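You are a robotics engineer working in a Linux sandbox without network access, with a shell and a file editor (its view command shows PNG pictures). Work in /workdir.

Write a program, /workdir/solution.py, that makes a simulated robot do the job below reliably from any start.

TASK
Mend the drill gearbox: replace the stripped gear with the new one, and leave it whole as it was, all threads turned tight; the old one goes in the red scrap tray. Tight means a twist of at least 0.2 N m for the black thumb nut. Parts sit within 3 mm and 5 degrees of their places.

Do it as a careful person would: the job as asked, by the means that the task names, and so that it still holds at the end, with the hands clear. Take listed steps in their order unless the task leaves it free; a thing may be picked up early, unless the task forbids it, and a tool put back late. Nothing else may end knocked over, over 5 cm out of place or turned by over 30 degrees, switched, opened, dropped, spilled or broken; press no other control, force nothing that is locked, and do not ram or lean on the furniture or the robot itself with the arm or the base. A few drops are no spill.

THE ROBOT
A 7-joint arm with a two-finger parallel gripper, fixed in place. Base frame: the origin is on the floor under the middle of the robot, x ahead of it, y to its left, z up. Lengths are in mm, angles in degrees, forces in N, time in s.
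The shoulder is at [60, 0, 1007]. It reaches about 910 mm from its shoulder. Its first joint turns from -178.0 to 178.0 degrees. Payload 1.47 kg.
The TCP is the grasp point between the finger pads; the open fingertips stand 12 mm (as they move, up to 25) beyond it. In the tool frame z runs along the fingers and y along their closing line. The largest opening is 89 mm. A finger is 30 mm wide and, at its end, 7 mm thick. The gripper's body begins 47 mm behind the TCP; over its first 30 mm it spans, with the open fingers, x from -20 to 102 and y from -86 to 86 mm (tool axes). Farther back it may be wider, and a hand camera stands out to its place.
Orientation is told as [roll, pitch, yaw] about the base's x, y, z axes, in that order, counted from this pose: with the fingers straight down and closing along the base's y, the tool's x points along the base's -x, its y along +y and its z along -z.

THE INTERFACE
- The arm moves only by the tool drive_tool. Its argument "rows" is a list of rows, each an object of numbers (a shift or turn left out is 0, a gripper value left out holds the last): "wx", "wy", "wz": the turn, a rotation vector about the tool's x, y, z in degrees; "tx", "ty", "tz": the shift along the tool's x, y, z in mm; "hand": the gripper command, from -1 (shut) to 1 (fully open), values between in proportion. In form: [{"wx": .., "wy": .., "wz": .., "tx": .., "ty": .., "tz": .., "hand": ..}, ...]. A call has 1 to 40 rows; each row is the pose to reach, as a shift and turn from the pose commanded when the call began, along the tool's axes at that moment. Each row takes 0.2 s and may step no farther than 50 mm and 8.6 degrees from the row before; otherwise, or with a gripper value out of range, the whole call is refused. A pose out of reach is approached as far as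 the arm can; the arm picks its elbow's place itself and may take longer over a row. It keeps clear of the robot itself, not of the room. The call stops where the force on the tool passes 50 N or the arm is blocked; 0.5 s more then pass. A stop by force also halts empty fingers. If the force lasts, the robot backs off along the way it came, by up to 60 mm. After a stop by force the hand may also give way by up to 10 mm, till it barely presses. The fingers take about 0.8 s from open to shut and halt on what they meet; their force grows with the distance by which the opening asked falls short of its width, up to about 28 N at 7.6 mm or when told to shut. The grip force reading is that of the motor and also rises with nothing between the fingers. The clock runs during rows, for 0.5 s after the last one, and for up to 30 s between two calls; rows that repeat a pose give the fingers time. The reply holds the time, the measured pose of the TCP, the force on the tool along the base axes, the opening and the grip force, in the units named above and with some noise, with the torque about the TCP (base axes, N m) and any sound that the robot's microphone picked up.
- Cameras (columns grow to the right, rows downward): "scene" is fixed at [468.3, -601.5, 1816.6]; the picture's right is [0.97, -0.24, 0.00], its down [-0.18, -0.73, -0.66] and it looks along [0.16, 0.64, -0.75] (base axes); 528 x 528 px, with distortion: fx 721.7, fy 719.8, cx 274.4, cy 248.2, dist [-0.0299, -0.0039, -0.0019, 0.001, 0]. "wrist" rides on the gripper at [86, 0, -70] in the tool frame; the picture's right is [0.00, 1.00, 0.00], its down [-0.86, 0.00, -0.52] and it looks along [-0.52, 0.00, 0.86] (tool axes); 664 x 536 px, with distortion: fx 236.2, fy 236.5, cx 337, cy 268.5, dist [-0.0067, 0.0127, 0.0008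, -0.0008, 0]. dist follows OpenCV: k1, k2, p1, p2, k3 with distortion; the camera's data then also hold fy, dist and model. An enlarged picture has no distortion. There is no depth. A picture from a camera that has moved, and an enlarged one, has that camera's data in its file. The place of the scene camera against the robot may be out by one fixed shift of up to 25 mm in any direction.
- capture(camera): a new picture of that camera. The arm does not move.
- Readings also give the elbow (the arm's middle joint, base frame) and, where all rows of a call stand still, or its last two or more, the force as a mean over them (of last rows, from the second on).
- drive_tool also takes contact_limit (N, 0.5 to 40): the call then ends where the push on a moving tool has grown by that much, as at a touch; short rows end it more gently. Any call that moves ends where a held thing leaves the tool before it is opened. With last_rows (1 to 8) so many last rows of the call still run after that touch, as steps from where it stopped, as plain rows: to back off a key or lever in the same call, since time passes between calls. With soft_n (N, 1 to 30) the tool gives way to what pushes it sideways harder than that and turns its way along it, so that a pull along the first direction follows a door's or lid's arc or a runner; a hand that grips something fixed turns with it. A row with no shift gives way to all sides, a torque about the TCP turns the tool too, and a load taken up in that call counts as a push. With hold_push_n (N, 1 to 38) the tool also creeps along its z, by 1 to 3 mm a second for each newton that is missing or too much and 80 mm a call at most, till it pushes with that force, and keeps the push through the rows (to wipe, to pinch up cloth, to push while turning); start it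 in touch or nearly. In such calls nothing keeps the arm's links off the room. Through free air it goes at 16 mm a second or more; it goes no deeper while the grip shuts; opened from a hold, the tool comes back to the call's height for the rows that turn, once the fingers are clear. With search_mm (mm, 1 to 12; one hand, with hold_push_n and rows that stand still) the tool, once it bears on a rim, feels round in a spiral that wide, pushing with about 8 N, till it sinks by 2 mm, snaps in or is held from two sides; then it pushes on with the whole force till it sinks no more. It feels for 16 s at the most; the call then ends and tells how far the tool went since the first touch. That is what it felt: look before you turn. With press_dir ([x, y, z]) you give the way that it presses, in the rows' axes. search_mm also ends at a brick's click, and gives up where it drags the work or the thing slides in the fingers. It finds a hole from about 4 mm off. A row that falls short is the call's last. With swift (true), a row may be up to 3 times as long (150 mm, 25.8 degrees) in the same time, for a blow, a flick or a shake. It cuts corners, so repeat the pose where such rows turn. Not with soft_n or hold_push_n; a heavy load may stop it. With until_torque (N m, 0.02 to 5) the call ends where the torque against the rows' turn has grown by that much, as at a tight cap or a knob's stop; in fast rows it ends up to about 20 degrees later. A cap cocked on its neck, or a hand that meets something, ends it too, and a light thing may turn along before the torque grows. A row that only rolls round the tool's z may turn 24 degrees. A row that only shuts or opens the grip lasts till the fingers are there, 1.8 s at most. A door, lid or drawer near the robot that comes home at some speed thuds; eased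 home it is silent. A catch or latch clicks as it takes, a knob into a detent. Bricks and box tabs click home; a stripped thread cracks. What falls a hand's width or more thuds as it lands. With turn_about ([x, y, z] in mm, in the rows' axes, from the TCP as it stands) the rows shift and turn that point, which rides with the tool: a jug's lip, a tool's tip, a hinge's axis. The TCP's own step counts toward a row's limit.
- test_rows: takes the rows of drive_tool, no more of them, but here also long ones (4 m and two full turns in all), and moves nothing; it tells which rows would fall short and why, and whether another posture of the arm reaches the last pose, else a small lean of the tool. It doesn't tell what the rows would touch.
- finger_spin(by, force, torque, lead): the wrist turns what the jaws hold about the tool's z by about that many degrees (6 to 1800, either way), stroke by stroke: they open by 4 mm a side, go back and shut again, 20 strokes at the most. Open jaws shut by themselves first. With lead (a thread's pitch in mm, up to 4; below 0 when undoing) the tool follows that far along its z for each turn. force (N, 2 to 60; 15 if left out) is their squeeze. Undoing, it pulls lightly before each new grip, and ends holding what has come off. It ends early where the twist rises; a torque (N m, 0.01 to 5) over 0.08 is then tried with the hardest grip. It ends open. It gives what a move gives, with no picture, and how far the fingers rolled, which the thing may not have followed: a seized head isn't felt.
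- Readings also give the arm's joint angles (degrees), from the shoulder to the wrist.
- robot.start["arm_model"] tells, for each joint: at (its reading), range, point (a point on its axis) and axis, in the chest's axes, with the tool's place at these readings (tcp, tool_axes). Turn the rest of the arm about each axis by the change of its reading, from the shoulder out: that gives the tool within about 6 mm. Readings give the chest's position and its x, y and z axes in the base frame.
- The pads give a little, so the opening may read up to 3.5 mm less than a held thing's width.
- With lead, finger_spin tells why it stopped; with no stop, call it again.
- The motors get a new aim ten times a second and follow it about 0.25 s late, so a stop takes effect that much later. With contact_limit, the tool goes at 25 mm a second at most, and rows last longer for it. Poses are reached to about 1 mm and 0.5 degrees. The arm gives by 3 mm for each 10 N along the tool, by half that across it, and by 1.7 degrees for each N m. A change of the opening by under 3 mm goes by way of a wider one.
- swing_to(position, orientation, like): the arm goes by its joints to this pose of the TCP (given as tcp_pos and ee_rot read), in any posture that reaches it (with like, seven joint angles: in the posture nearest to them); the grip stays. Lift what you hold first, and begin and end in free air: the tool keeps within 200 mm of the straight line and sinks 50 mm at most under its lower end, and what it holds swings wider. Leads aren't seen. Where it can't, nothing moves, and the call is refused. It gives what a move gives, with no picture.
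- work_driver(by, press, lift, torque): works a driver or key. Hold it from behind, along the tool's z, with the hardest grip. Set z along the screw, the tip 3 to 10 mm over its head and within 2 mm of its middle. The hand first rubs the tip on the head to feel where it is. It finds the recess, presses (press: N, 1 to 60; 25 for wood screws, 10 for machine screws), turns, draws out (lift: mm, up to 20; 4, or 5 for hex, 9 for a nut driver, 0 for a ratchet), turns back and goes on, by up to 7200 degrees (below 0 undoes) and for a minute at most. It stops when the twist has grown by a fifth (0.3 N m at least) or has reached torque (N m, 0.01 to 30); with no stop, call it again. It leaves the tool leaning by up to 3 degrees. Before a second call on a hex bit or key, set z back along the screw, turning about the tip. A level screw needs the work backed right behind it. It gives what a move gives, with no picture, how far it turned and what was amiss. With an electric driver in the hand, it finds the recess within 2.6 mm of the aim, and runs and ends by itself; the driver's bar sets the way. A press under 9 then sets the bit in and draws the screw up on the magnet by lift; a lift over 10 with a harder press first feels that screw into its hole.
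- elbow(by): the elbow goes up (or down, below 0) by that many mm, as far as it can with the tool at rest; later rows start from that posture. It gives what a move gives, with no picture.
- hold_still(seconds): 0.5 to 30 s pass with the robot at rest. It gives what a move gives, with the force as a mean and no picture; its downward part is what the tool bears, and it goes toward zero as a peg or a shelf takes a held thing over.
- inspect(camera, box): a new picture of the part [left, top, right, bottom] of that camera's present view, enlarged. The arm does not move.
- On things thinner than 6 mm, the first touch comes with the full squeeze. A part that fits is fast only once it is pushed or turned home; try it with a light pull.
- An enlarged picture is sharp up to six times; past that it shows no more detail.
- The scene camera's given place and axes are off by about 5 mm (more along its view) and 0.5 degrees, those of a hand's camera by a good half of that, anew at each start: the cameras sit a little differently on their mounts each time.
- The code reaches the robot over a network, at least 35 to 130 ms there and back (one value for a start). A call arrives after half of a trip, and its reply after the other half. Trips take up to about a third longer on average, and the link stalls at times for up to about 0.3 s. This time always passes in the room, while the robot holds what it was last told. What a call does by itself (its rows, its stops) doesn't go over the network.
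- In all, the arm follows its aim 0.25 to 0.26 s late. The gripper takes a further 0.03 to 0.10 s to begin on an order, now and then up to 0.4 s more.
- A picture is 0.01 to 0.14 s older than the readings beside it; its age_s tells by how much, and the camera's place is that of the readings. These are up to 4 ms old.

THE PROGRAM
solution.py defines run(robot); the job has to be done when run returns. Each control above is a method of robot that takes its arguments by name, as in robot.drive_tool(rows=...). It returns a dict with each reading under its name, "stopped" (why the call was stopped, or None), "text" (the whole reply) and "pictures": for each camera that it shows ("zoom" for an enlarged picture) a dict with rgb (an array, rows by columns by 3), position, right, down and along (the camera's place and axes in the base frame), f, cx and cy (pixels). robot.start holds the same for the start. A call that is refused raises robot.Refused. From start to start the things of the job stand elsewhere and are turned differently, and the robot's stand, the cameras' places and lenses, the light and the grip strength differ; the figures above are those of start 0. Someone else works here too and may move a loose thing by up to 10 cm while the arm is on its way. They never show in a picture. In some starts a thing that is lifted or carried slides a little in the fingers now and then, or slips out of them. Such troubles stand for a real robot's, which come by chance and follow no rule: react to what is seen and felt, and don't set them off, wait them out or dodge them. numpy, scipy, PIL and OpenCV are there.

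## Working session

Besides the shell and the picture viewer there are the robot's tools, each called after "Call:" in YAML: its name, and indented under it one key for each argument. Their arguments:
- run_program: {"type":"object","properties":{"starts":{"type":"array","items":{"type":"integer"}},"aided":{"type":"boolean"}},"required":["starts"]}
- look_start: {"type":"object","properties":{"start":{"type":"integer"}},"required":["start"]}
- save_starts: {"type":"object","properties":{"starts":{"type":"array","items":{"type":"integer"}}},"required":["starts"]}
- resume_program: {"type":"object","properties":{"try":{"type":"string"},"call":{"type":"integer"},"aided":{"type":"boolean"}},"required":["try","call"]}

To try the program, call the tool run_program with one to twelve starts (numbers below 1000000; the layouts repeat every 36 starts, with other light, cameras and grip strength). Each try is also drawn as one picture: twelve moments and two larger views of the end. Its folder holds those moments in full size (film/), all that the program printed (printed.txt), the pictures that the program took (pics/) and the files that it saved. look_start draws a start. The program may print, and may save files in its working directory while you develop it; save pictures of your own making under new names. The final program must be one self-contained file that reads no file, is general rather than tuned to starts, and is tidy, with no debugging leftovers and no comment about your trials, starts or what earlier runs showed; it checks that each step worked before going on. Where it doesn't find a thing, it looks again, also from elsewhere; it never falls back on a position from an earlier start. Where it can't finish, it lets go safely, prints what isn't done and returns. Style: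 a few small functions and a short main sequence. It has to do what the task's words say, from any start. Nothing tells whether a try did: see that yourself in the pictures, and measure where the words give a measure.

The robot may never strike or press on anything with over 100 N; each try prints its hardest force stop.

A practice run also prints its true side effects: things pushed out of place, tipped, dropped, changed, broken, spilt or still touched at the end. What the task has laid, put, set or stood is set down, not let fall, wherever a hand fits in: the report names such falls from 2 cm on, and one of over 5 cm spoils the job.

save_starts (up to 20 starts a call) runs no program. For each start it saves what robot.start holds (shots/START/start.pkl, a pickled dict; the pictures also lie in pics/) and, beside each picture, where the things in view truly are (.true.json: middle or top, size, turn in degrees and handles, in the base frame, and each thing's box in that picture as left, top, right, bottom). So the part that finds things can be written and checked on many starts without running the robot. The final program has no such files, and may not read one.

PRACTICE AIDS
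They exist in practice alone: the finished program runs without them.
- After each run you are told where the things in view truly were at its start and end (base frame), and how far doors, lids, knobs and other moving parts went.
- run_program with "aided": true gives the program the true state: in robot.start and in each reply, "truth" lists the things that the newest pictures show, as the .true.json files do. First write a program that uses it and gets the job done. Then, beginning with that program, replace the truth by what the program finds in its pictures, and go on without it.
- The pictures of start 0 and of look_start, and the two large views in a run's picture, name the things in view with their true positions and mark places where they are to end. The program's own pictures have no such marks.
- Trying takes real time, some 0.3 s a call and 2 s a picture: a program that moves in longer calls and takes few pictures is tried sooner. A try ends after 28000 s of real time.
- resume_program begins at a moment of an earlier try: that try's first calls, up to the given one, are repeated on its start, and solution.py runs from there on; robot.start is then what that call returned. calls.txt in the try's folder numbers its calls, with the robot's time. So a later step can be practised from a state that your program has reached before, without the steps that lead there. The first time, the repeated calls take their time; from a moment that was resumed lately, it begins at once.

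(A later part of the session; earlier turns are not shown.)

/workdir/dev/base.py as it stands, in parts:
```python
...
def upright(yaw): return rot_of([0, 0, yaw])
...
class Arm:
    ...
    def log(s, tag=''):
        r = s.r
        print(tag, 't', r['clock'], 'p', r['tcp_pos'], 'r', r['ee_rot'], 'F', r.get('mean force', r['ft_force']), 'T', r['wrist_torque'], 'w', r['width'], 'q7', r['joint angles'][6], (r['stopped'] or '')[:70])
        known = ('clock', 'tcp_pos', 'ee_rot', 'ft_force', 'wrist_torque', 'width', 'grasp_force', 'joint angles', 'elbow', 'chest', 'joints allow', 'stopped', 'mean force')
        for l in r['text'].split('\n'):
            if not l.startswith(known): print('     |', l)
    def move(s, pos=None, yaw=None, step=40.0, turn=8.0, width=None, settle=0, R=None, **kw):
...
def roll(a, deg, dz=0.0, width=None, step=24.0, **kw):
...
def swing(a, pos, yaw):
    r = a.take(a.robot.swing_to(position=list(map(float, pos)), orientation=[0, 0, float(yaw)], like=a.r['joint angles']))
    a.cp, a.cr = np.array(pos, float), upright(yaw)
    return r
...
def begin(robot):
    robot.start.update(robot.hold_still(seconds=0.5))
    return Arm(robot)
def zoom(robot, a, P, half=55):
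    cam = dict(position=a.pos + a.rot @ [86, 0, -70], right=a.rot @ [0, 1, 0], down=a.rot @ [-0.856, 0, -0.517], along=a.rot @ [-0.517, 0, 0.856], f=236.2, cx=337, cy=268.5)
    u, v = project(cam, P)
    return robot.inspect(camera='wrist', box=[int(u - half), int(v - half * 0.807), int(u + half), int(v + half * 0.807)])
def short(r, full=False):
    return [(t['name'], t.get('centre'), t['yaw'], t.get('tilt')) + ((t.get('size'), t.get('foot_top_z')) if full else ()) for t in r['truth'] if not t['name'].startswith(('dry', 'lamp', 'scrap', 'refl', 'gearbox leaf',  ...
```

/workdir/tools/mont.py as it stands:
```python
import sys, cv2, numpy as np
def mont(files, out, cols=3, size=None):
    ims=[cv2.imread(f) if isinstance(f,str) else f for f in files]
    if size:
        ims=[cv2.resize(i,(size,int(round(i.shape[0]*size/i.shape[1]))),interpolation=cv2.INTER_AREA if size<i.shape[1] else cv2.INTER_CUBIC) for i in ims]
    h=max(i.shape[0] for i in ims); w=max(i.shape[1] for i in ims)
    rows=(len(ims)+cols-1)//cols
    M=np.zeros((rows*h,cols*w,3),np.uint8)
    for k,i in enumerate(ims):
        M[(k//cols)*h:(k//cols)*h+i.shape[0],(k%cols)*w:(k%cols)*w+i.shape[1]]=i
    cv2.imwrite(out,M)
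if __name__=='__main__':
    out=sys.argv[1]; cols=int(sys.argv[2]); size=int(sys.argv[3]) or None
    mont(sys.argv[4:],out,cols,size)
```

```bash
cd /workdir; d=$(ls -d runs/* | tail -1); ls $d/pics | grep png; tail -1 $d/calls.txt; P=runs/012_start0/pics; python3 tools/mont.py view/a.png 3 0 $P/130_zoom.png $P/135_wrist.png $P/137_wrist.png $(ls $d/pics/*zoom.png | tail -3)
```

```text
139_zoom.png
143_scene.png
120 351.4 s capture
```

View /workdir/view/a.png

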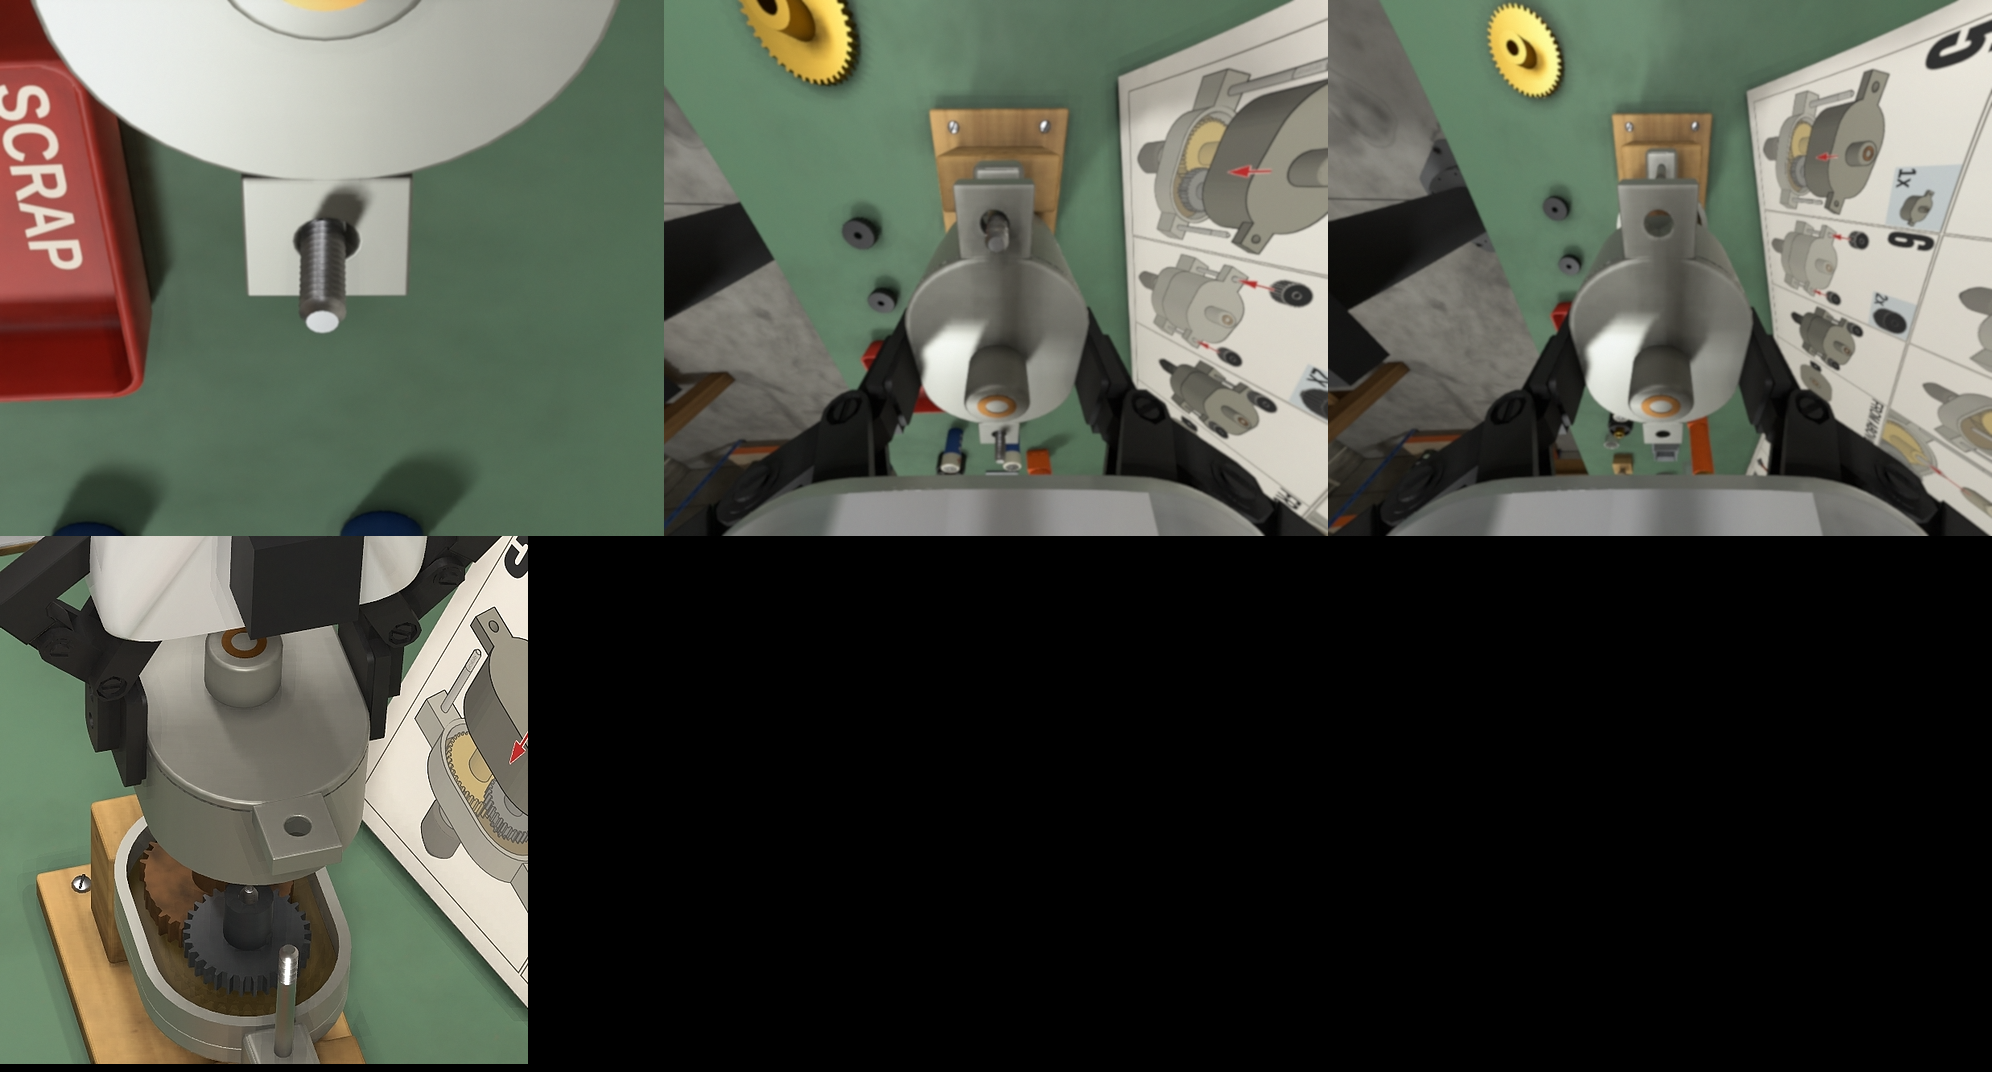

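```bash
cd /workdir; cat > dev/e8.py <<'EOF'
def run(robot):
    a = begin(robot)
    a.cp, a.cr = np.array([600, 400, 940.]), upright(-90)
    swing(a, [600, 400, 900], 180)
    a.move([600, 400, 790])
    a.move([600, 400, 760], step=5, contact_limit=4); a.log('down')
    a.move(width=89, settle=1)
    a.move([600, 400, 920])
    swing(a, [715, 180, 920], -90); 
    r = robot.capture(camera='wrist'); print(short(r, True))
    zoom(robot, a, [715, 185, 840], 70)
    swing(a, [715, 180, 900], 180); 
    r = robot.capture(camera='wrist')
    zoom(robot, a, [715, 180, 840], 90)
    swing(a, [650, 180, 900], 180); 
    zoom(robot, a, [715, 180, 840], 90)
    swing(a, [715, 180, 900], 90); 
    zoom(robot, a, [715, 180, 840], 70)
    swing(a, [600, 250, 1000], 180); 
    robot.inspect(camera='scene', box=[260, 210, 350, 300])
EOF
cat dev/base.py dev/e8.py > solution.py
```

```text
(no output)
```

Call:
resume_program:
  try: "013_start0"
  call: 120
  aided: true

```text
start 0: the program ran to its end; ended at 373 s after 18 calls; force stops 0; side effects: none; picture: runs/014_start0/film.png
truly, at the start (base frame, mm): new gear middle [606.0, 314.0, 754.0], turned -102.0 degrees; gearbox cover middle [715.0, 180.0, 858.0], turned -90.0 degrees; black thumb nut middle [715.0, 241.0, 875.0], turned -90.0 degrees; black thumb nut middle [715.0, 119.0, 875.0], turned -90.0 degrees; scrap top [615.0, 0.0, 744.0], turned -87.0 degrees; red scrap tray middle [615.0, 0.0, 752.0], turned -87.0 degrees
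truly, at the end (base frame, mm): new gear middle [606.0, 314.0, 754.0], turned -102.0 degrees; double gear middle [715.0, 162.0, 837.0], turned -102.0 degrees; nylon bush middle [715.0, 196.0, 852.0], turned -90.0 degrees; gearbox cover middle [602.0, 401.0, 768.0], turned -180.0 degrees; black thumb nut middle [600.0, 190.0, 747.0], turned 106.0 degrees; black thumb nut middle [599.0, 120.0, 747.0], turned 90.0 degrees; stripped gear middle [715.0, 196.0, 832.0], turned -90.0 degrees; scrap top [615.0, 0.0, 744.0], turned -87.0 degrees; red scrap tray middle [615.0, 0.0, 752.0], turned -87.0 degrees; gearbox leaflet middle [943.0, 119.0, 873.0], turned -73.0 degrees
down t 358.5 p [600.7, 400.9, 775.5] r [0.0, -0.1, -179.8] F [0.9, -0.2, -1.4] T [0.0, -0.03, 0.02] w 70.2 q7 24.0 stopped in row 5: the force on the tool changed by as much as was aske
[('new gear', [606.0, 314.0, 754.0], -102.0, 0, [51.0, 51.0, 28.0], [740.0, 768.0]), ('double gear', [715.0, 162.0, 837.0], -90.0, 0, [39.0, 39.0, 38.0], [818.0, 856.0]), ('nylon bush', [715.0, 196.0, 852.0], -90.0, 0, [19.0, 19.0, 13.0], [846.0, 859.0]), ('gearbox cover', [602.0, 401.0, 768.0], -180.0, 0, [144.0, 70.0, 56.0], [740.0, 796.0]), ('black thumb nut', [600.0, 190.0, 747.0], 106.0, 0, [26.0, 26.0, 15.0], [740.0, 755.0]), ('black thumb nut', [599.0, 120.0, 747.0], 90.0, 0, [26.0, 26.0, 15.0], [740.0, 755.0]), ('stripped gear', [715.0, 196.0, 832.0], -90.0, 0, [51.0, 51.0, 28.0], [818.0, 846.0])]
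```

```bash
cd /workdir; d=$(ls -d runs/* | tail -1); ls $d/pics | grep png; tail -1 $d/calls.txt; python3 tools/mont.py view/a.png 3 0 $(ls $d/pics/*zoom.png | tail -5) $(ls $d/pics/*wrist.png | tail -1)
```

```text
144_scene.png
152_wrist.png
153_zoom.png
155_wrist.png
156_zoom.png
158_zoom.png
161_zoom.png
163_zoom.png
138 373.1 s inspect
```

View /workdir/view/a.png

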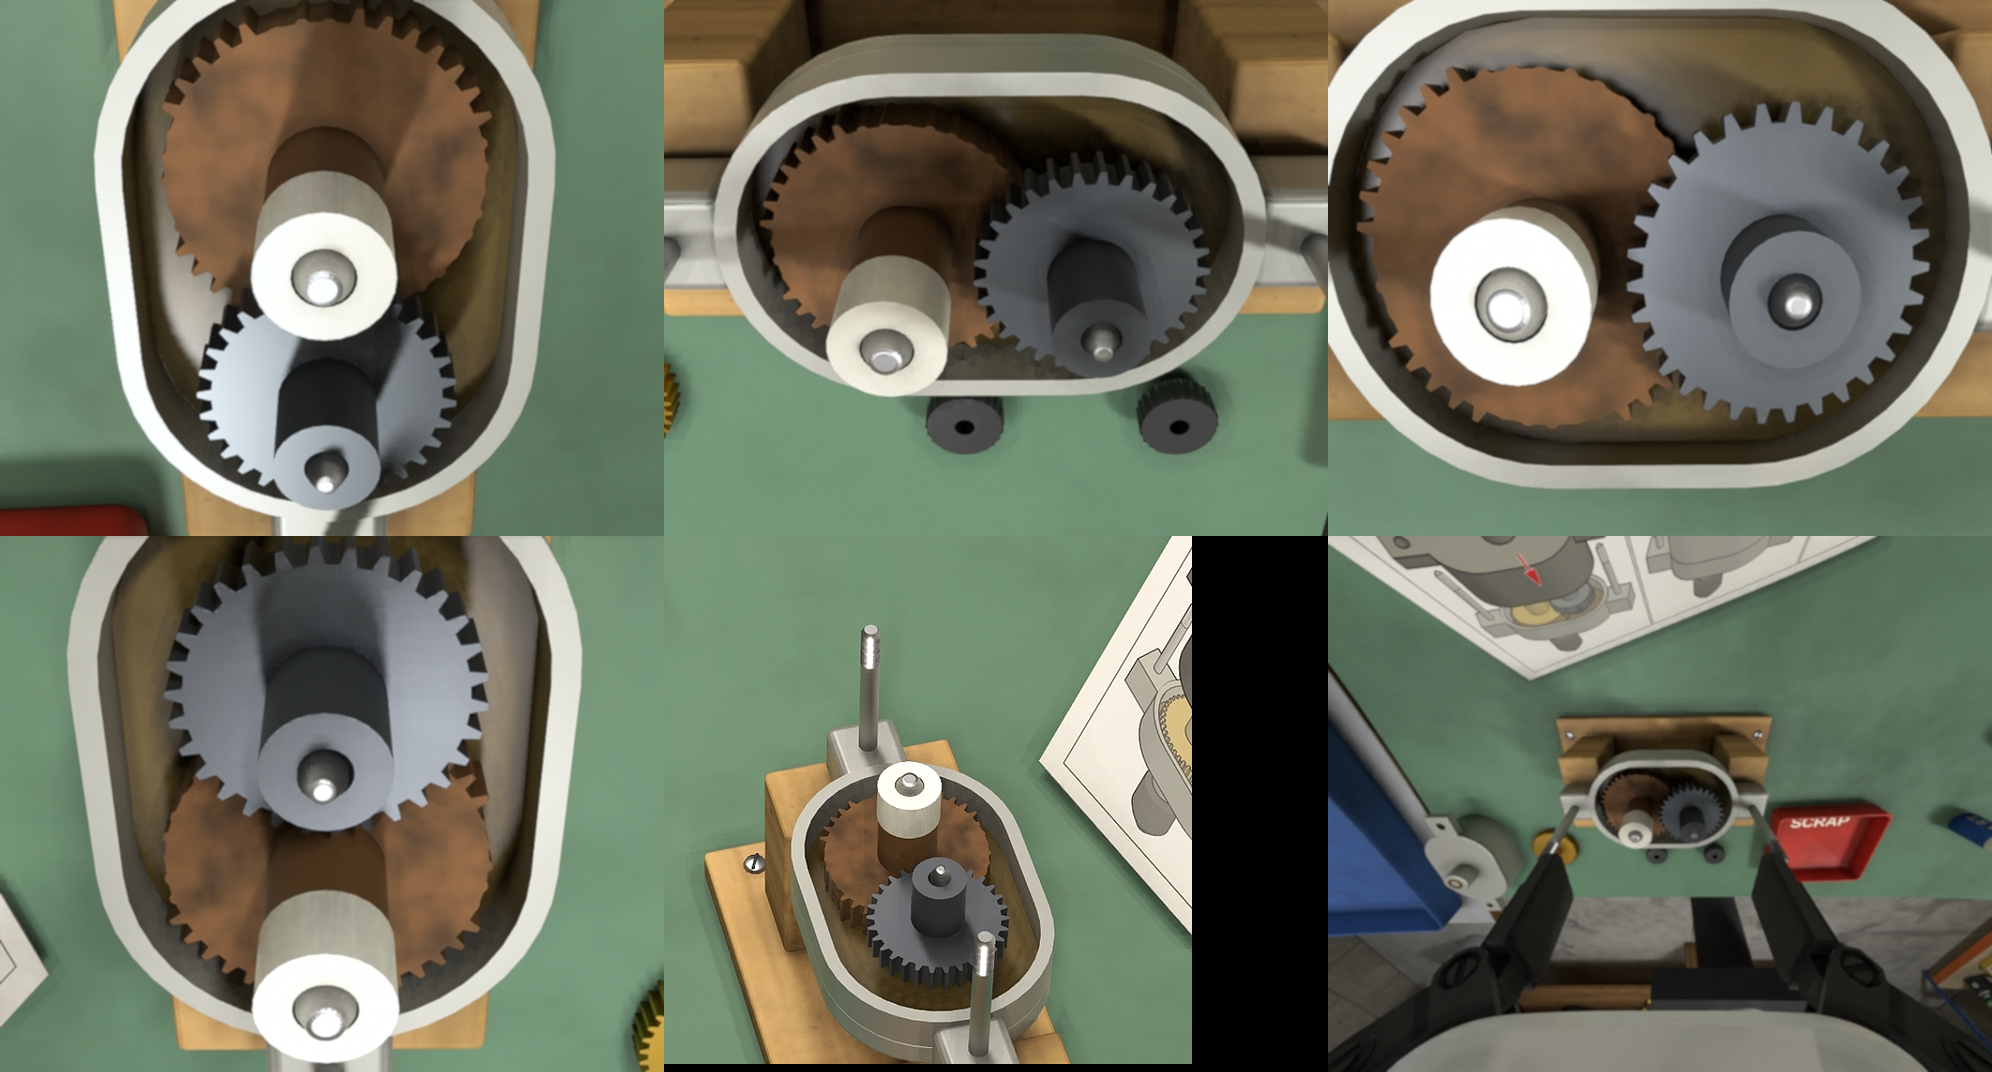

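```bash
cd /workdir
cat >> dev/base.py <<'EOF'
def nudge(a, xy, tol=0.4, n=4):
    for k in range(n):
        e = np.array(xy) - a.pos[:2]
        if np.linalg.norm(e) < tol: break
        a.move(a.cp + np.r_[0.6 * e, 0])
def pick(a, xy, z, yaw, opening, top=930):
    swing(a, [*xy, max(z + 50, top)], yaw)
    a.move([*xy, z + 25], width=opening)
    a.move([*xy, z], step=10)
    a.move(width=0); a.log('grip')
def put(a, xy, z, yaw, opening, top=930):
    swing(a, [*xy, top], yaw)
    a.move([*xy, z + 12])
    a.move([*xy, z - 6], step=3, contact_limit=3); a.log('put')
    a.move(width=opening)
    a.move([*xy, top])
EOF
cat > dev/e9.py <<'EOF'
def run(robot):
    a = begin(robot)
    def held(name):
        r = zoom(robot, a, a.pos - [0, 0, 18], 60)
        print([t for t in short(r, True) if name in t[0]], a.pos)
    pick(a, [715, 196], 872.5, -90, 34, top=915)
    a.move([715, 196, 920], step=5, contact_limit=8); a.log('out'); held('bush')
    put(a, [650, 100], 766.5, -90, 34, top=920)
    pick(a, [715, 162], 865.5, -90, 30, top=915)
    a.move([715, 162, 925], step=5, contact_limit=8); a.log('out'); held('double')
    put(a, [555, 150], 787.5, -90, 30, top=925)
    pick(a, [715, 196], 855.5, -90, 30, top=915)
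    a.move([715, 196, 920], step=5, contact_limit=8); a.log('out'); held('stripped')
    put(a, [615, 0], 781.5, -90, 30, top=920)
    swing(a, [715, 180, 900], 180); 
    zoom(robot, a, [715, 180, 840], 90)
    swing(a, [715, 180, 920], -90); 
    zoom(robot, a, [715, 180, 840], 70)
    pick(a, [606, 314], 777.5, -90, 30, top=915)
    a.move([606, 314, 920]); held('new')
    swing(a, [715, 196, 920], -90)
    a.move([715, 196, 905]); nudge(a, [715, 196]); held('new')
    a.move(a.cp - [0, 0, 53], step=3, contact_limit=8); a.log('in'); held('new')
EOF
cat dev/base.py dev/e9.py > solution.py
```

```text
(no output)
```

Call:
resume_program:
  try: "014_start0"
  call: 138
  aided: true

```text
start 0: the program ran to its end; ended at 443 s after 53 calls; force stops 9, the hardest at 65 N; side effects: none; picture: runs/015_start0/film.png
truly, at the start (base frame, mm): new gear middle [606.0, 314.0, 754.0], turned -102.0 degrees; gearbox cover middle [715.0, 180.0, 858.0], turned -90.0 degrees; black thumb nut middle [715.0, 241.0, 875.0], turned -90.0 degrees; black thumb nut middle [715.0, 119.0, 875.0], turned -90.0 degrees; scrap top [615.0, 0.0, 744.0], turned -87.0 degrees; red scrap tray middle [615.0, 0.0, 752.0], turned -87.0 degrees
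truly, at the end (base frame, mm): new gear middle [606.0, 314.0, 754.0], turned -102.0 degrees; double gear middle [556.0, 150.0, 759.0], turned -113.0 degrees; nylon bush middle [648.0, 97.0, 746.0], turned -90.0 degrees; gearbox cover middle [602.0, 401.0, 768.0], turned -180.0 degrees; black thumb nut middle [600.0, 190.0, 747.0], turned 106.0 degrees; black thumb nut middle [599.0, 120.0, 747.0], turned 90.0 degrees; stripped gear middle [616.0, 1.0, 758.0], turned -90.0 degrees; scrap top [615.0, 0.0, 744.0], turned -87.0 degrees; red scrap tray middle [615.0, 0.0, 752.0], turned -87.0 degrees; gearbox leaflet middle [943.0, 119.0, 873.0], turned -73.0 degrees; dry cell middle [730.0, -155.0, 765.0], turned -90.0 degrees; dry cell middle [640.0, -160.0, 765.0], turned -65.0 degrees; lamp handle middle [780.0, -240.0, 794.0], turned -78.0 degrees; lamp head middle [625.0, -250.0, 758.0], turned 90.0 degrees
grip t 380.3 p [715.1, 196.4, 872.9] r [-0.1, -0.1, -90.2] F [0.04, 0.19, -0.07] T [0.0, -0.03, 0.01] w 18.9 q7 -54.3 
out t 382.9 p [714.9, 197.0, 921.0] r [-0.2, -0.1, -90.2] F [-0.8, 0.2, 0.3] T [0.0, -0.01, -0.02] w 18.9 q7 -56.6 
[('nylon bush', [715.0, 197.0, 901.0], -90.0, 0, [19.0, 19.0, 13.0], [895.0, 908.0])] [714.9 197.  921. ]
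put t 386.9 p [650.5, 96.5, 777.1] r [0.0, 0.0, -90.1] F [-0.8, -0.4, -1.0] T [0.06, 0.01, -0.07] w 18.9 q7 -51.4 stopped in row 2: the force on the tool changed by as much as was aske
grip t 394.5 p [715.3, 162.6, 865.3] r [0.1, 0.0, -90.1] F [-0.12, 0.1, 0.04] T [-0.03, 0.03, -0.02] w 15.7 q7 -62.4 
out t 397.5 p [716.2, 162.7, 924.0] r [0.0, 0.0, -90.1] F [-0.2, 0.6, -0.9] T [-0.04, 0.04, 0.03] w 14.8 q7 -64.2 
[('double gear', [716.0, 162.0, 896.0], -114.0, 0, [39.0, 39.0, 38.0], [877.0, 915.0])] [716.2 162.7 924. ]
put t 402.7 p [555.7, 150.7, 787.6] r [-0.1, -0.1, -89.9] F [-1.5, -0.3, 0.2] T [0.01, 0.03, -0.01] w 14.8 q7 -70.5 stopped in row 6: the force on the tool changed by as much as was aske
grip t 411.7 p [715.0, 196.2, 855.2] r [-0.1, -0.1, -89.9] F [-0.22, -0.17, -0.08] T [0.03, -0.05, 0.05] w 17.9 q7 -72.1 
out t 415.0 p [715.7, 196.8, 919.7] r [-0.2, -0.2, -89.9] F [-0.2, 0.3, -2.2] T [0.02, -0.01, 0.0] w 17.9 q7 -72.2 
[('stripped gear', [716.0, 197.0, 897.0], -90.0, 0, [51.0, 51.0, 28.0], [883.0, 911.0])] [715.7 196.8 919.7]
put t 421.1 p [615.6, 0.0, 781.4] r [0.1, 0.2, -89.9] F [0.7, -0.5, -2.1] T [0.02, -0.04, -0.02] w 17.9 q7 -85.8 stopped in row 6: the force on the tool changed by as much as was aske
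grip t 433.7 p [711.8, 118.8, 856.3] r [3.8, -0.8, -155.6] F [6.03, -6.97, 1.38] T [0.57, 0.28, 0.02] w 8.5 q7 -17.4 stopped in row 1: the held thing left the tool; the commanded pose is 
     | stops so far: 4, the hardest at 65 N
[('new gear', [606.0, 314.0, 754.0], -102.0, 0, [51.0, 51.0, 28.0], [740.0, 768.0])] [711.7 118.7 856.6]
[('new gear', [606.0, 314.0, 754.0], -102.0, 0, [51.0, 51.0, 28.0], [740.0, 768.0])] [719.5 124.1 857. ]
in t 443.1 p [719.5, 124.1, 856.9] r [0.9, -7.1, -136.6] F [2.8, -1.6, 0.5] T [0.42, 0.52, 0.06] w 6.1 q7 -29.9 stopped in row 3: the force on the tool changed by as much as was aske
     | stops so far: 10, the hardest at 65 N
[('new gear', [606.0, 314.0, 754.0], -102.0, 0, [51.0, 51.0, 28.0], [740.0, 768.0])] [719.5 124.1 856.9]
```

```bash
cd /workdir; d=$(ls -d runs/* | tail -1); head -8 $d/printed.txt; ls $d/pics | grep png; tail -1 $d/calls.txt; python3 tools/mont.py view/a.png 4 500 $(ls $d/pics/*zoom.png | tail -8)
```

```text
grip t 380.3 p [715.1, 196.4, 872.9] r [-0.1, -0.1, -90.2] F [0.04, 0.19, -0.07] T [0.0, -0.03, 0.01] w 18.9 q7 -54.3 
out t 382.9 p [714.9, 197.0, 921.0] r [-0.2, -0.1, -90.2] F [-0.8, 0.2, 0.3] T [0.0, -0.01, -0.02] w 18.9 q7 -56.6 
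[('nylon bush', [715.0, 197.0, 901.0], -90.0, 0, [19.0, 19.0, 13.0], [895.0, 908.0])] [714.9 197.  921. ]
put t 386.9 p [650.5, 96.5, 777.1] r [0.0, 0.0, -90.1] F [-0.8, -0.4, -1.0] T [0.06, 0.01, -0.07] w 18.9 q7 -51.4 stopped in row 2: the force on the tool changed by as much as was aske
grip t 394.5 p [715.3, 162.6, 865.3] r [0.1, 0.0, -90.1] F [-0.12, 0.1, 0.04] T [-0.03, 0.03, -0.02] w 15.7 q7 -62.4 
out t 397.5 p [716.2, 162.7, 924.0] r [0.0, 0.0, -90.1] F [-0.2, 0.6, -0.9] T [-0.04, 0.04, 0.03] w 14.8 q7 -64.2 
[('double gear', [716.0, 162.0, 896.0], -114.0, 0, [39.0, 39.0, 38.0], [877.0, 915.0])] [716.2 162.7 924. ]
put t 402.7 p [555.7, 150.7, 787.6] r [-0.1, -0.1, -89.9] F [-1.5, -0.3, 0.2] T [0.01, 0.03, -0.01] w 14.8 q7 -70.5 stopped in row 6: the force on the tool changed by as much as was aske
164_zoom.png
171_zoom.png
183_zoom.png
195_zoom.png
202_zoom.png
204_zoom.png
211_zoom.png
218_zoom.png
220_zoom.png
191 443.2 s inspect
```

View /workdir/view/a.png

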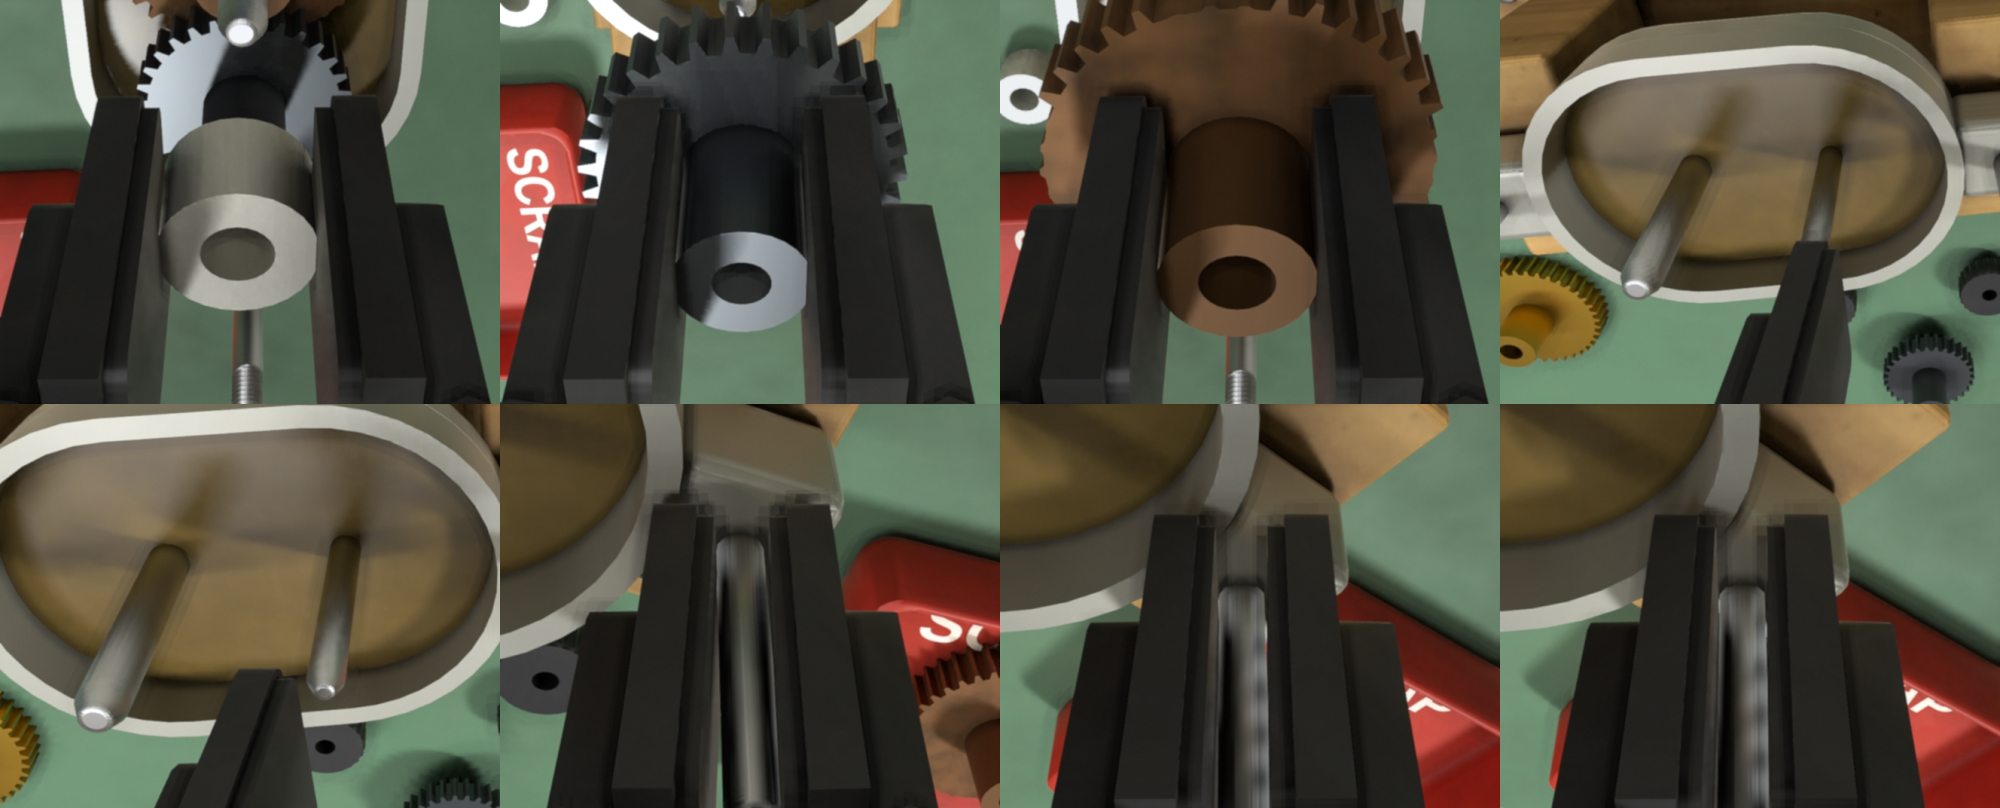

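```bash
cd /workdir; grep -n "42[0-9]\.[0-9] s" runs/015_start0/calls.txt; cat > dev/e10.py <<'EOF'
def run(robot):
    a = begin(robot)
    def held(name):
        r = zoom(robot, a, a.pos - [0, 0, 18], 70)
        print([t for t in short(r, True) if name in t[0]], a.pos)
    pick(a, [606, 314], 777.5, -90, 30, top=930)
    a.move([606, 314, 930]); held('new')
    swing(a, [715, 196, 930], -90)
    a.move([715, 196, 905]); nudge(a, [715, 196]); held('new')
    a.move(a.cp - [0, 0, 53], step=3, contact_limit=8); a.log('in'); held('new')
    a.move(width=30); a.move([715, 196, 930])
    pick(a, [556, 150], 787.5, -90, 30, top=930)
    a.move([556, 150, 930]); held('double')
    swing(a, [715, 162, 930], -90)
    a.move([715, 162, 915]); nudge(a, [715, 162]); held('double')
    a.move(a.cp - [0, 0, 53], step=3, contact_limit=8); a.log('in'); held('double')
EOF
cat dev/base.py dev/e10.py > solution.py
```

```text
170:170 421.1 s drive_tool
171:171 422.8 s drive_tool
172:172 424.3 s drive_tool
173:173 426.9 s swing_to
174:174 427.0 s inspect
175:175 427.9 s swing_to
176:176 428.0 s inspect
177:177 429.4 s swing_to
```

Call:
resume_program:
  try: "015_start0"
  call: 172
  aided: true

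```text
start 0: the program ran to its end; ended at 457 s after 27 calls; force stops 0; side effects: gb double is still touched; picture: runs/016_start0/film.png
truly, at the start (base frame, mm): new gear middle [606.0, 314.0, 754.0], turned -102.0 degrees; gearbox cover middle [715.0, 180.0, 858.0], turned -90.0 degrees; black thumb nut middle [715.0, 241.0, 875.0], turned -90.0 degrees; black thumb nut middle [715.0, 119.0, 875.0], turned -90.0 degrees; scrap top [615.0, 0.0, 744.0], turned -87.0 degrees; red scrap tray middle [615.0, 0.0, 752.0], turned -87.0 degrees
truly, at the end (base frame, mm): new gear middle [715.0, 197.0, 832.0], turned -113.0 degrees; double gear middle [715.0, 163.0, 837.0], turned -113.0 degrees; nylon bush middle [648.0, 97.0, 746.0], turned -90.0 degrees; gearbox cover middle [602.0, 401.0, 768.0], turned -180.0 degrees; black thumb nut middle [600.0, 190.0, 747.0], turned 106.0 degrees; black thumb nut middle [599.0, 120.0, 747.0], turned 90.0 degrees; stripped gear middle [616.0, 1.0, 758.0], turned -90.0 degrees; scrap top [615.0, 0.0, 744.0], turned -87.0 degrees; red scrap tray middle [615.0, 0.0, 752.0], turned -87.0 degrees; gearbox leaflet middle [943.0, 119.0, 873.0], turned -73.0 degrees; dry cell middle [730.0, -155.0, 765.0], turned -90.0 degrees; dry cell middle [640.0, -160.0, 765.0], turned -65.0 degrees; lamp handle middle [780.0, -240.0, 794.0], turned -78.0 degrees; lamp head middle [625.0, -250.0, 758.0], turned 90.0 degrees
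grip t 430.4 p [608.3, 313.6, 778.0] r [0.1, 0.0, -90.2] F [-0.63, -0.26, 0.11] T [0.0, 0.04, 0.02] w 17.5 q7 -54.3 
[('new gear', [604.0, 316.0, 907.0], -103.0, 0, [51.0, 51.0, 28.0], [893.0, 921.0])] [603.6 314.6 931.2]
[('new gear', [715.0, 197.0, 881.0], -103.0, 0, [51.0, 51.0, 28.0], [867.0, 896.0])] [715.2 196.1 905.1]
in t 439.7 p [715.5, 196.4, 856.2] r [-0.1, -0.1, -90.0] F [-1.1, -0.7, -0.8] T [0.02, 0.01, 0.02] w 16.5 q7 -72.0 stopped in row 18: the force on the tool changed by as much as was ask
[('new gear', [715.0, 197.0, 832.0], -113.0, 0, [51.0, 51.0, 28.0], [818.0, 846.0])] [715.5 196.4 856.2]
grip t 447.3 p [556.5, 149.5, 786.3] r [0.0, -0.2, -89.9] F [-0.57, 0.27, 0.47] T [0.01, 0.05, 0.03] w 14.8 q7 -70.6 
[('double gear', [554.0, 151.0, 903.0], -113.0, 0, [39.0, 39.0, 38.0], [883.0, 922.0])] [554.2 149.8 929.4]
[('double gear', [715.0, 163.0, 887.0], -113.0, 0, [39.0, 39.0, 38.0], [868.0, 906.0])] [715.1 162.3 914.4]
in t 456.6 p [715.0, 162.0, 864.2] r [0.1, -0.1, -89.9] F [-1.6, 0.5, 4.1] T [-0.01, 0.05, -0.01] w 14.8 q7 -75.2 
[('double gear', [715.0, 163.0, 837.0], -113.0, 0, [39.0, 39.0, 38.0], [818.0, 856.0])] [715.  162.  864.2]
```

```bash
cd /workdir; d=$(ls -d runs/* | tail -1); tail -1 $d/calls.txt; python3 tools/mont.py view/a.png 3 500 $(ls $d/pics/*zoom.png | tail -6)
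```

```text
199 456.7 s inspect
```

View /workdir/view/a.png

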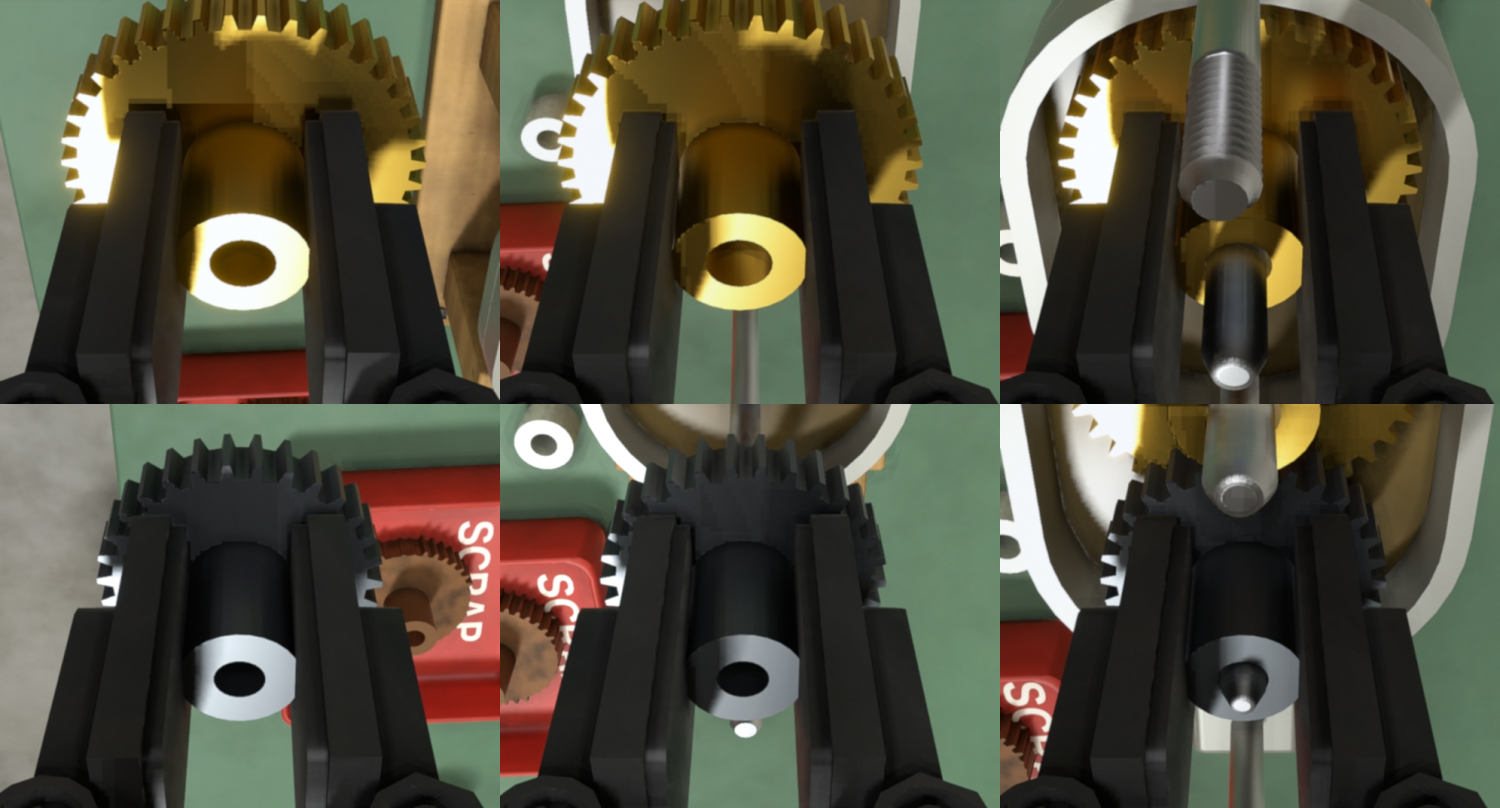

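```bash
cd /workdir; cat > dev/e11.py <<'EOF'
def run(robot):
    a = begin(robot)
    def held(name):
        r = zoom(robot, a, a.pos - [0, 0, 18], 70)
        print([t for t in short(r, True) if name in t[0]], a.pos)
    a.move(width=30); a.move([715, 162, 930])
    pick(a, [648, 97], 766.5, 180, 30, top=930)
    a.move([648, 97, 930]); held('bush')
    swing(a, [715, 196, 930], -90)
    a.move([715, 196, 895]); nudge(a, [715, 196]); held('bush')
    a.move(a.cp - [0, 0, 26], step=3, contact_limit=8); a.log('in'); held('bush')
    a.move(width=30); a.move([715, 196, 930])
    pick(a, [602, 401], 776, 180, 89, top=930)
    a.move([602, 401, 940]); held('cover')
    swing(a, [715, 180, 940], -90)
    a.move([715, 180, 925]); nudge(a, [715, 180]); print(short(robot.capture(camera='wrist')))
    a.move(a.cp - [0, 0, 63], step=3, contact_limit=8); a.log('in');  print(short(robot.capture(camera='wrist')))
    a.move(width=89); a.move([715, 180, 930])
    pick(a, [599, 120], 766, -90, 40, top=930)
    a.move([599, 120, 930]); held('nut')
    swing(a, [715, 119, 930], -90)
    roll(a, -120 - a.r['joint angles'][6])
    a.move([715, 119, 912]); nudge(a, [715, 119]); held('nut')
    a.move(a.cp - [0, 0, 16], step=2, contact_limit=5); a.log('on'); held('nut')
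EOF
cat dev/base.py dev/e11.py > solution.py
```

```text
(no output)
```

Call:
resume_program:
  try: "016_start0"
  call: 199
  aided: true

```text
start 0: the program ran to its end; ended at 520 s after 53 calls; force stops 0; side effects: gb nut1 is still touched; picture: runs/017_start0/film.png
truly, at the start (base frame, mm): new gear middle [606.0, 314.0, 754.0], turned -102.0 degrees; gearbox cover middle [715.0, 180.0, 858.0], turned -90.0 degrees; black thumb nut middle [715.0, 241.0, 875.0], turned -90.0 degrees; black thumb nut middle [715.0, 119.0, 875.0], turned -90.0 degrees; scrap top [615.0, 0.0, 744.0], turned -87.0 degrees; red scrap tray middle [615.0, 0.0, 752.0], turned -87.0 degrees
truly, at the end (base frame, mm): new gear middle [715.0, 196.0, 832.0], turned -113.0 degrees; double gear middle [715.0, 163.0, 837.0], turned -113.0 degrees; nylon bush middle [715.0, 196.0, 852.0], turned 40.0 degrees; gearbox cover middle [807.0, 201.0, 768.0], turned -63.0 degrees; black thumb nut middle [600.0, 190.0, 747.0], turned 106.0 degrees; black thumb nut middle [715.0, 119.0, 881.0], turned 131.0 degrees; stripped gear middle [616.0, 1.0, 758.0], turned -90.0 degrees; scrap top [615.0, 0.0, 744.0], turned -87.0 degrees; red scrap tray middle [615.0, 0.0, 752.0], turned -87.0 degrees; gearbox leaflet middle [962.0, 121.0, 873.0], turned -77.0 degrees; dry cell middle [730.0, -155.0, 765.0], turned -90.0 degrees; dry cell middle [640.0, -160.0, 765.0], turned -65.0 degrees; lamp handle middle [780.0, -240.0, 794.0], turned -78.0 degrees; lamp head middle [625.0, -250.0, 758.0], turned 90.0 degrees
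9] T [0.01, 0.01, -0.02] w 18.9 q7 -9.4 
[('nylon bush', [649.0, 95.0, 911.0], -90.0, 0, [19.0, 19.0, 13.0], [905.0, 918.0])] [647.9  95.1 930.8]
[('nylon bush', [715.0, 197.0, 875.0], 0.0, 0, [19.0, 19.0, 13.0], [868.0, 881.0])] [715.3 196.5 895.1]
in t 478.2 p [714.6, 195.4, 872.6] r [0.2, 0.1, -90.0] F [1.7, -0.2, 3.6] T [-0.02, 0.02, 0.0] w 18.9 q7 -65.8 
[('nylon bush', [715.0, 196.0, 853.0], 0.0, 0, [19.0, 19.0, 13.0], [846.0, 859.0])] [714.6 195.4 872.6]
grip t 487.3 p [601.5, 400.2, 774.5] r [-0.1, 0.1, 179.9] F [-0.15, -0.12, 0.66] T [-0.04, 0.07, -0.02] w 70.0 q7 23.9 
[('gearbox cover', [602.0, 401.0, 933.0], -180.0, 0, [144.0, 70.0, 56.0], [905.0, 961.0])] [601.7 400.9 939.2]
[('new gear', [715.0, 196.0, 832.0], -113.0, 0), ('double gear', [715.0, 163.0, 837.0], -113.0, 0), ('nylon bush', [715.0, 196.0, 852.0], 40.0, 0), ('gearbox cover', [807.0, 201.0, 768.0], -63.0, 180), ('black thumb nut', [600.0, 190.0, 747.0], 106.0, 0), ('black thumb nut', [599.0, 120.0, 747.0], 90.0, 0), ('stripped gear', [616.0, 1.0, 758.0], -90.0, 0)]
in t 500.2 p [714.9, 180.8, 886.2] r [-0.7, 0.7, -90.7] F [0.1, 0.6, 0.2] T [0.0, 0.03, -0.04] w 0.3 q7 -56.6 stopped in row 18: the force on the tool changed by as much as was ask
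[('new gear', [715.0, 196.0, 832.0], -113.0, 0), ('double gear', [715.0, 163.0, 837.0], -113.0, 0), ('nylon bush', [715.0, 196.0, 852.0], 40.0, 0), ('gearbox cover', [807.0, 201.0, 768.0], -63.0, 180), ('black thumb nut', [600.0, 190.0, 747.0], 106.0, 0), ('black thumb nut', [599.0, 120.0, 747.0], 90.0, 0), ('stripped gear', [616.0, 1.0, 758.0], -90.0, 0)]
grip t 508.7 p [600.0, 120.3, 765.3] r [-0.1, 0.0, -90.2] F [0.01, 0.15, 0.19] T [0.0, 0.03, 0.02] w 25.9 q7 -73.1 
[('black thumb nut', [600.0, 190.0, 747.0], 106.0, 0, [26.0, 26.0, 15.0], [740.0, 755.0]), ('black thumb nut', [599.0, 121.0, 913.0], 90.0, 1, [26.0, 26.0, 15.0], [905.0, 920.0])] [598.4 121.6 930. ]
[('black thumb nut', [600.0, 190.0, 747.0], 106.0, 0, [26.0, 26.0, 15.0], [740.0, 755.0]), ('black thumb nut', [716.0, 118.0, 894.0], 130.0, 0, [26.0, 26.0, 15.0], [886.0, 901.0])] [715.3 118.6 911.2]
on t 519.6 p [714.9, 119.5, 899.1] r [-0.5, 0.1, -49.7] F [-4.0, 0.9, 1.0] T [0.04, -0.01, -0.03] w 25.9 q7 -117.1 stopped in row 7: the force on the tool changed by as much as was aske
[('black thumb nut', [600.0, 190.0, 747.0], 106.0, 0, [26.0, 26.0, 15.0], [740.0, 755.0]), ('black thumb nut', [715.0, 119.0, 881.0], 131.0, 0, [26.0, 26.0, 15.0], [874.0, 889.0])] [714.9 119.5 899.1]
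```

```bash
cd /workdir; d=$(ls -d runs/* | tail -1); head -5 $d/printed.txt; tail -1 $d/calls.txt; python3 tools/mont.py view/a.png 3 500 $(ls $d/pics/*.png | tail -9)
```

```text
grip t 466.3 p [647.2, 98.0, 766.5] r [-0.2, 0.0, -180.0] F [-0.04, -0.14, -0.09] T [0.01, 0.01, -0.02] w 18.9 q7 -9.4 
[('nylon bush', [649.0, 95.0, 911.0], -90.0, 0, [19.0, 19.0, 13.0], [905.0, 918.0])] [647.9  95.1 930.8]
[('nylon bush', [715.0, 197.0, 875.0], 0.0, 0, [19.0, 19.0, 13.0], [868.0, 881.0])] [715.3 196.5 895.1]
in t 478.2 p [714.6, 195.4, 872.6] r [0.2, 0.1, -90.0] F [1.7, -0.2, 3.6] T [-0.02, 0.02, 0.0] w 18.9 q7 -65.8 
[('nylon bush', [715.0, 196.0, 853.0], 0.0, 0, [19.0, 19.0, 13.0], [846.0, 859.0])] [714.6 195.4 872.6]
252 519.7 s inspect
```

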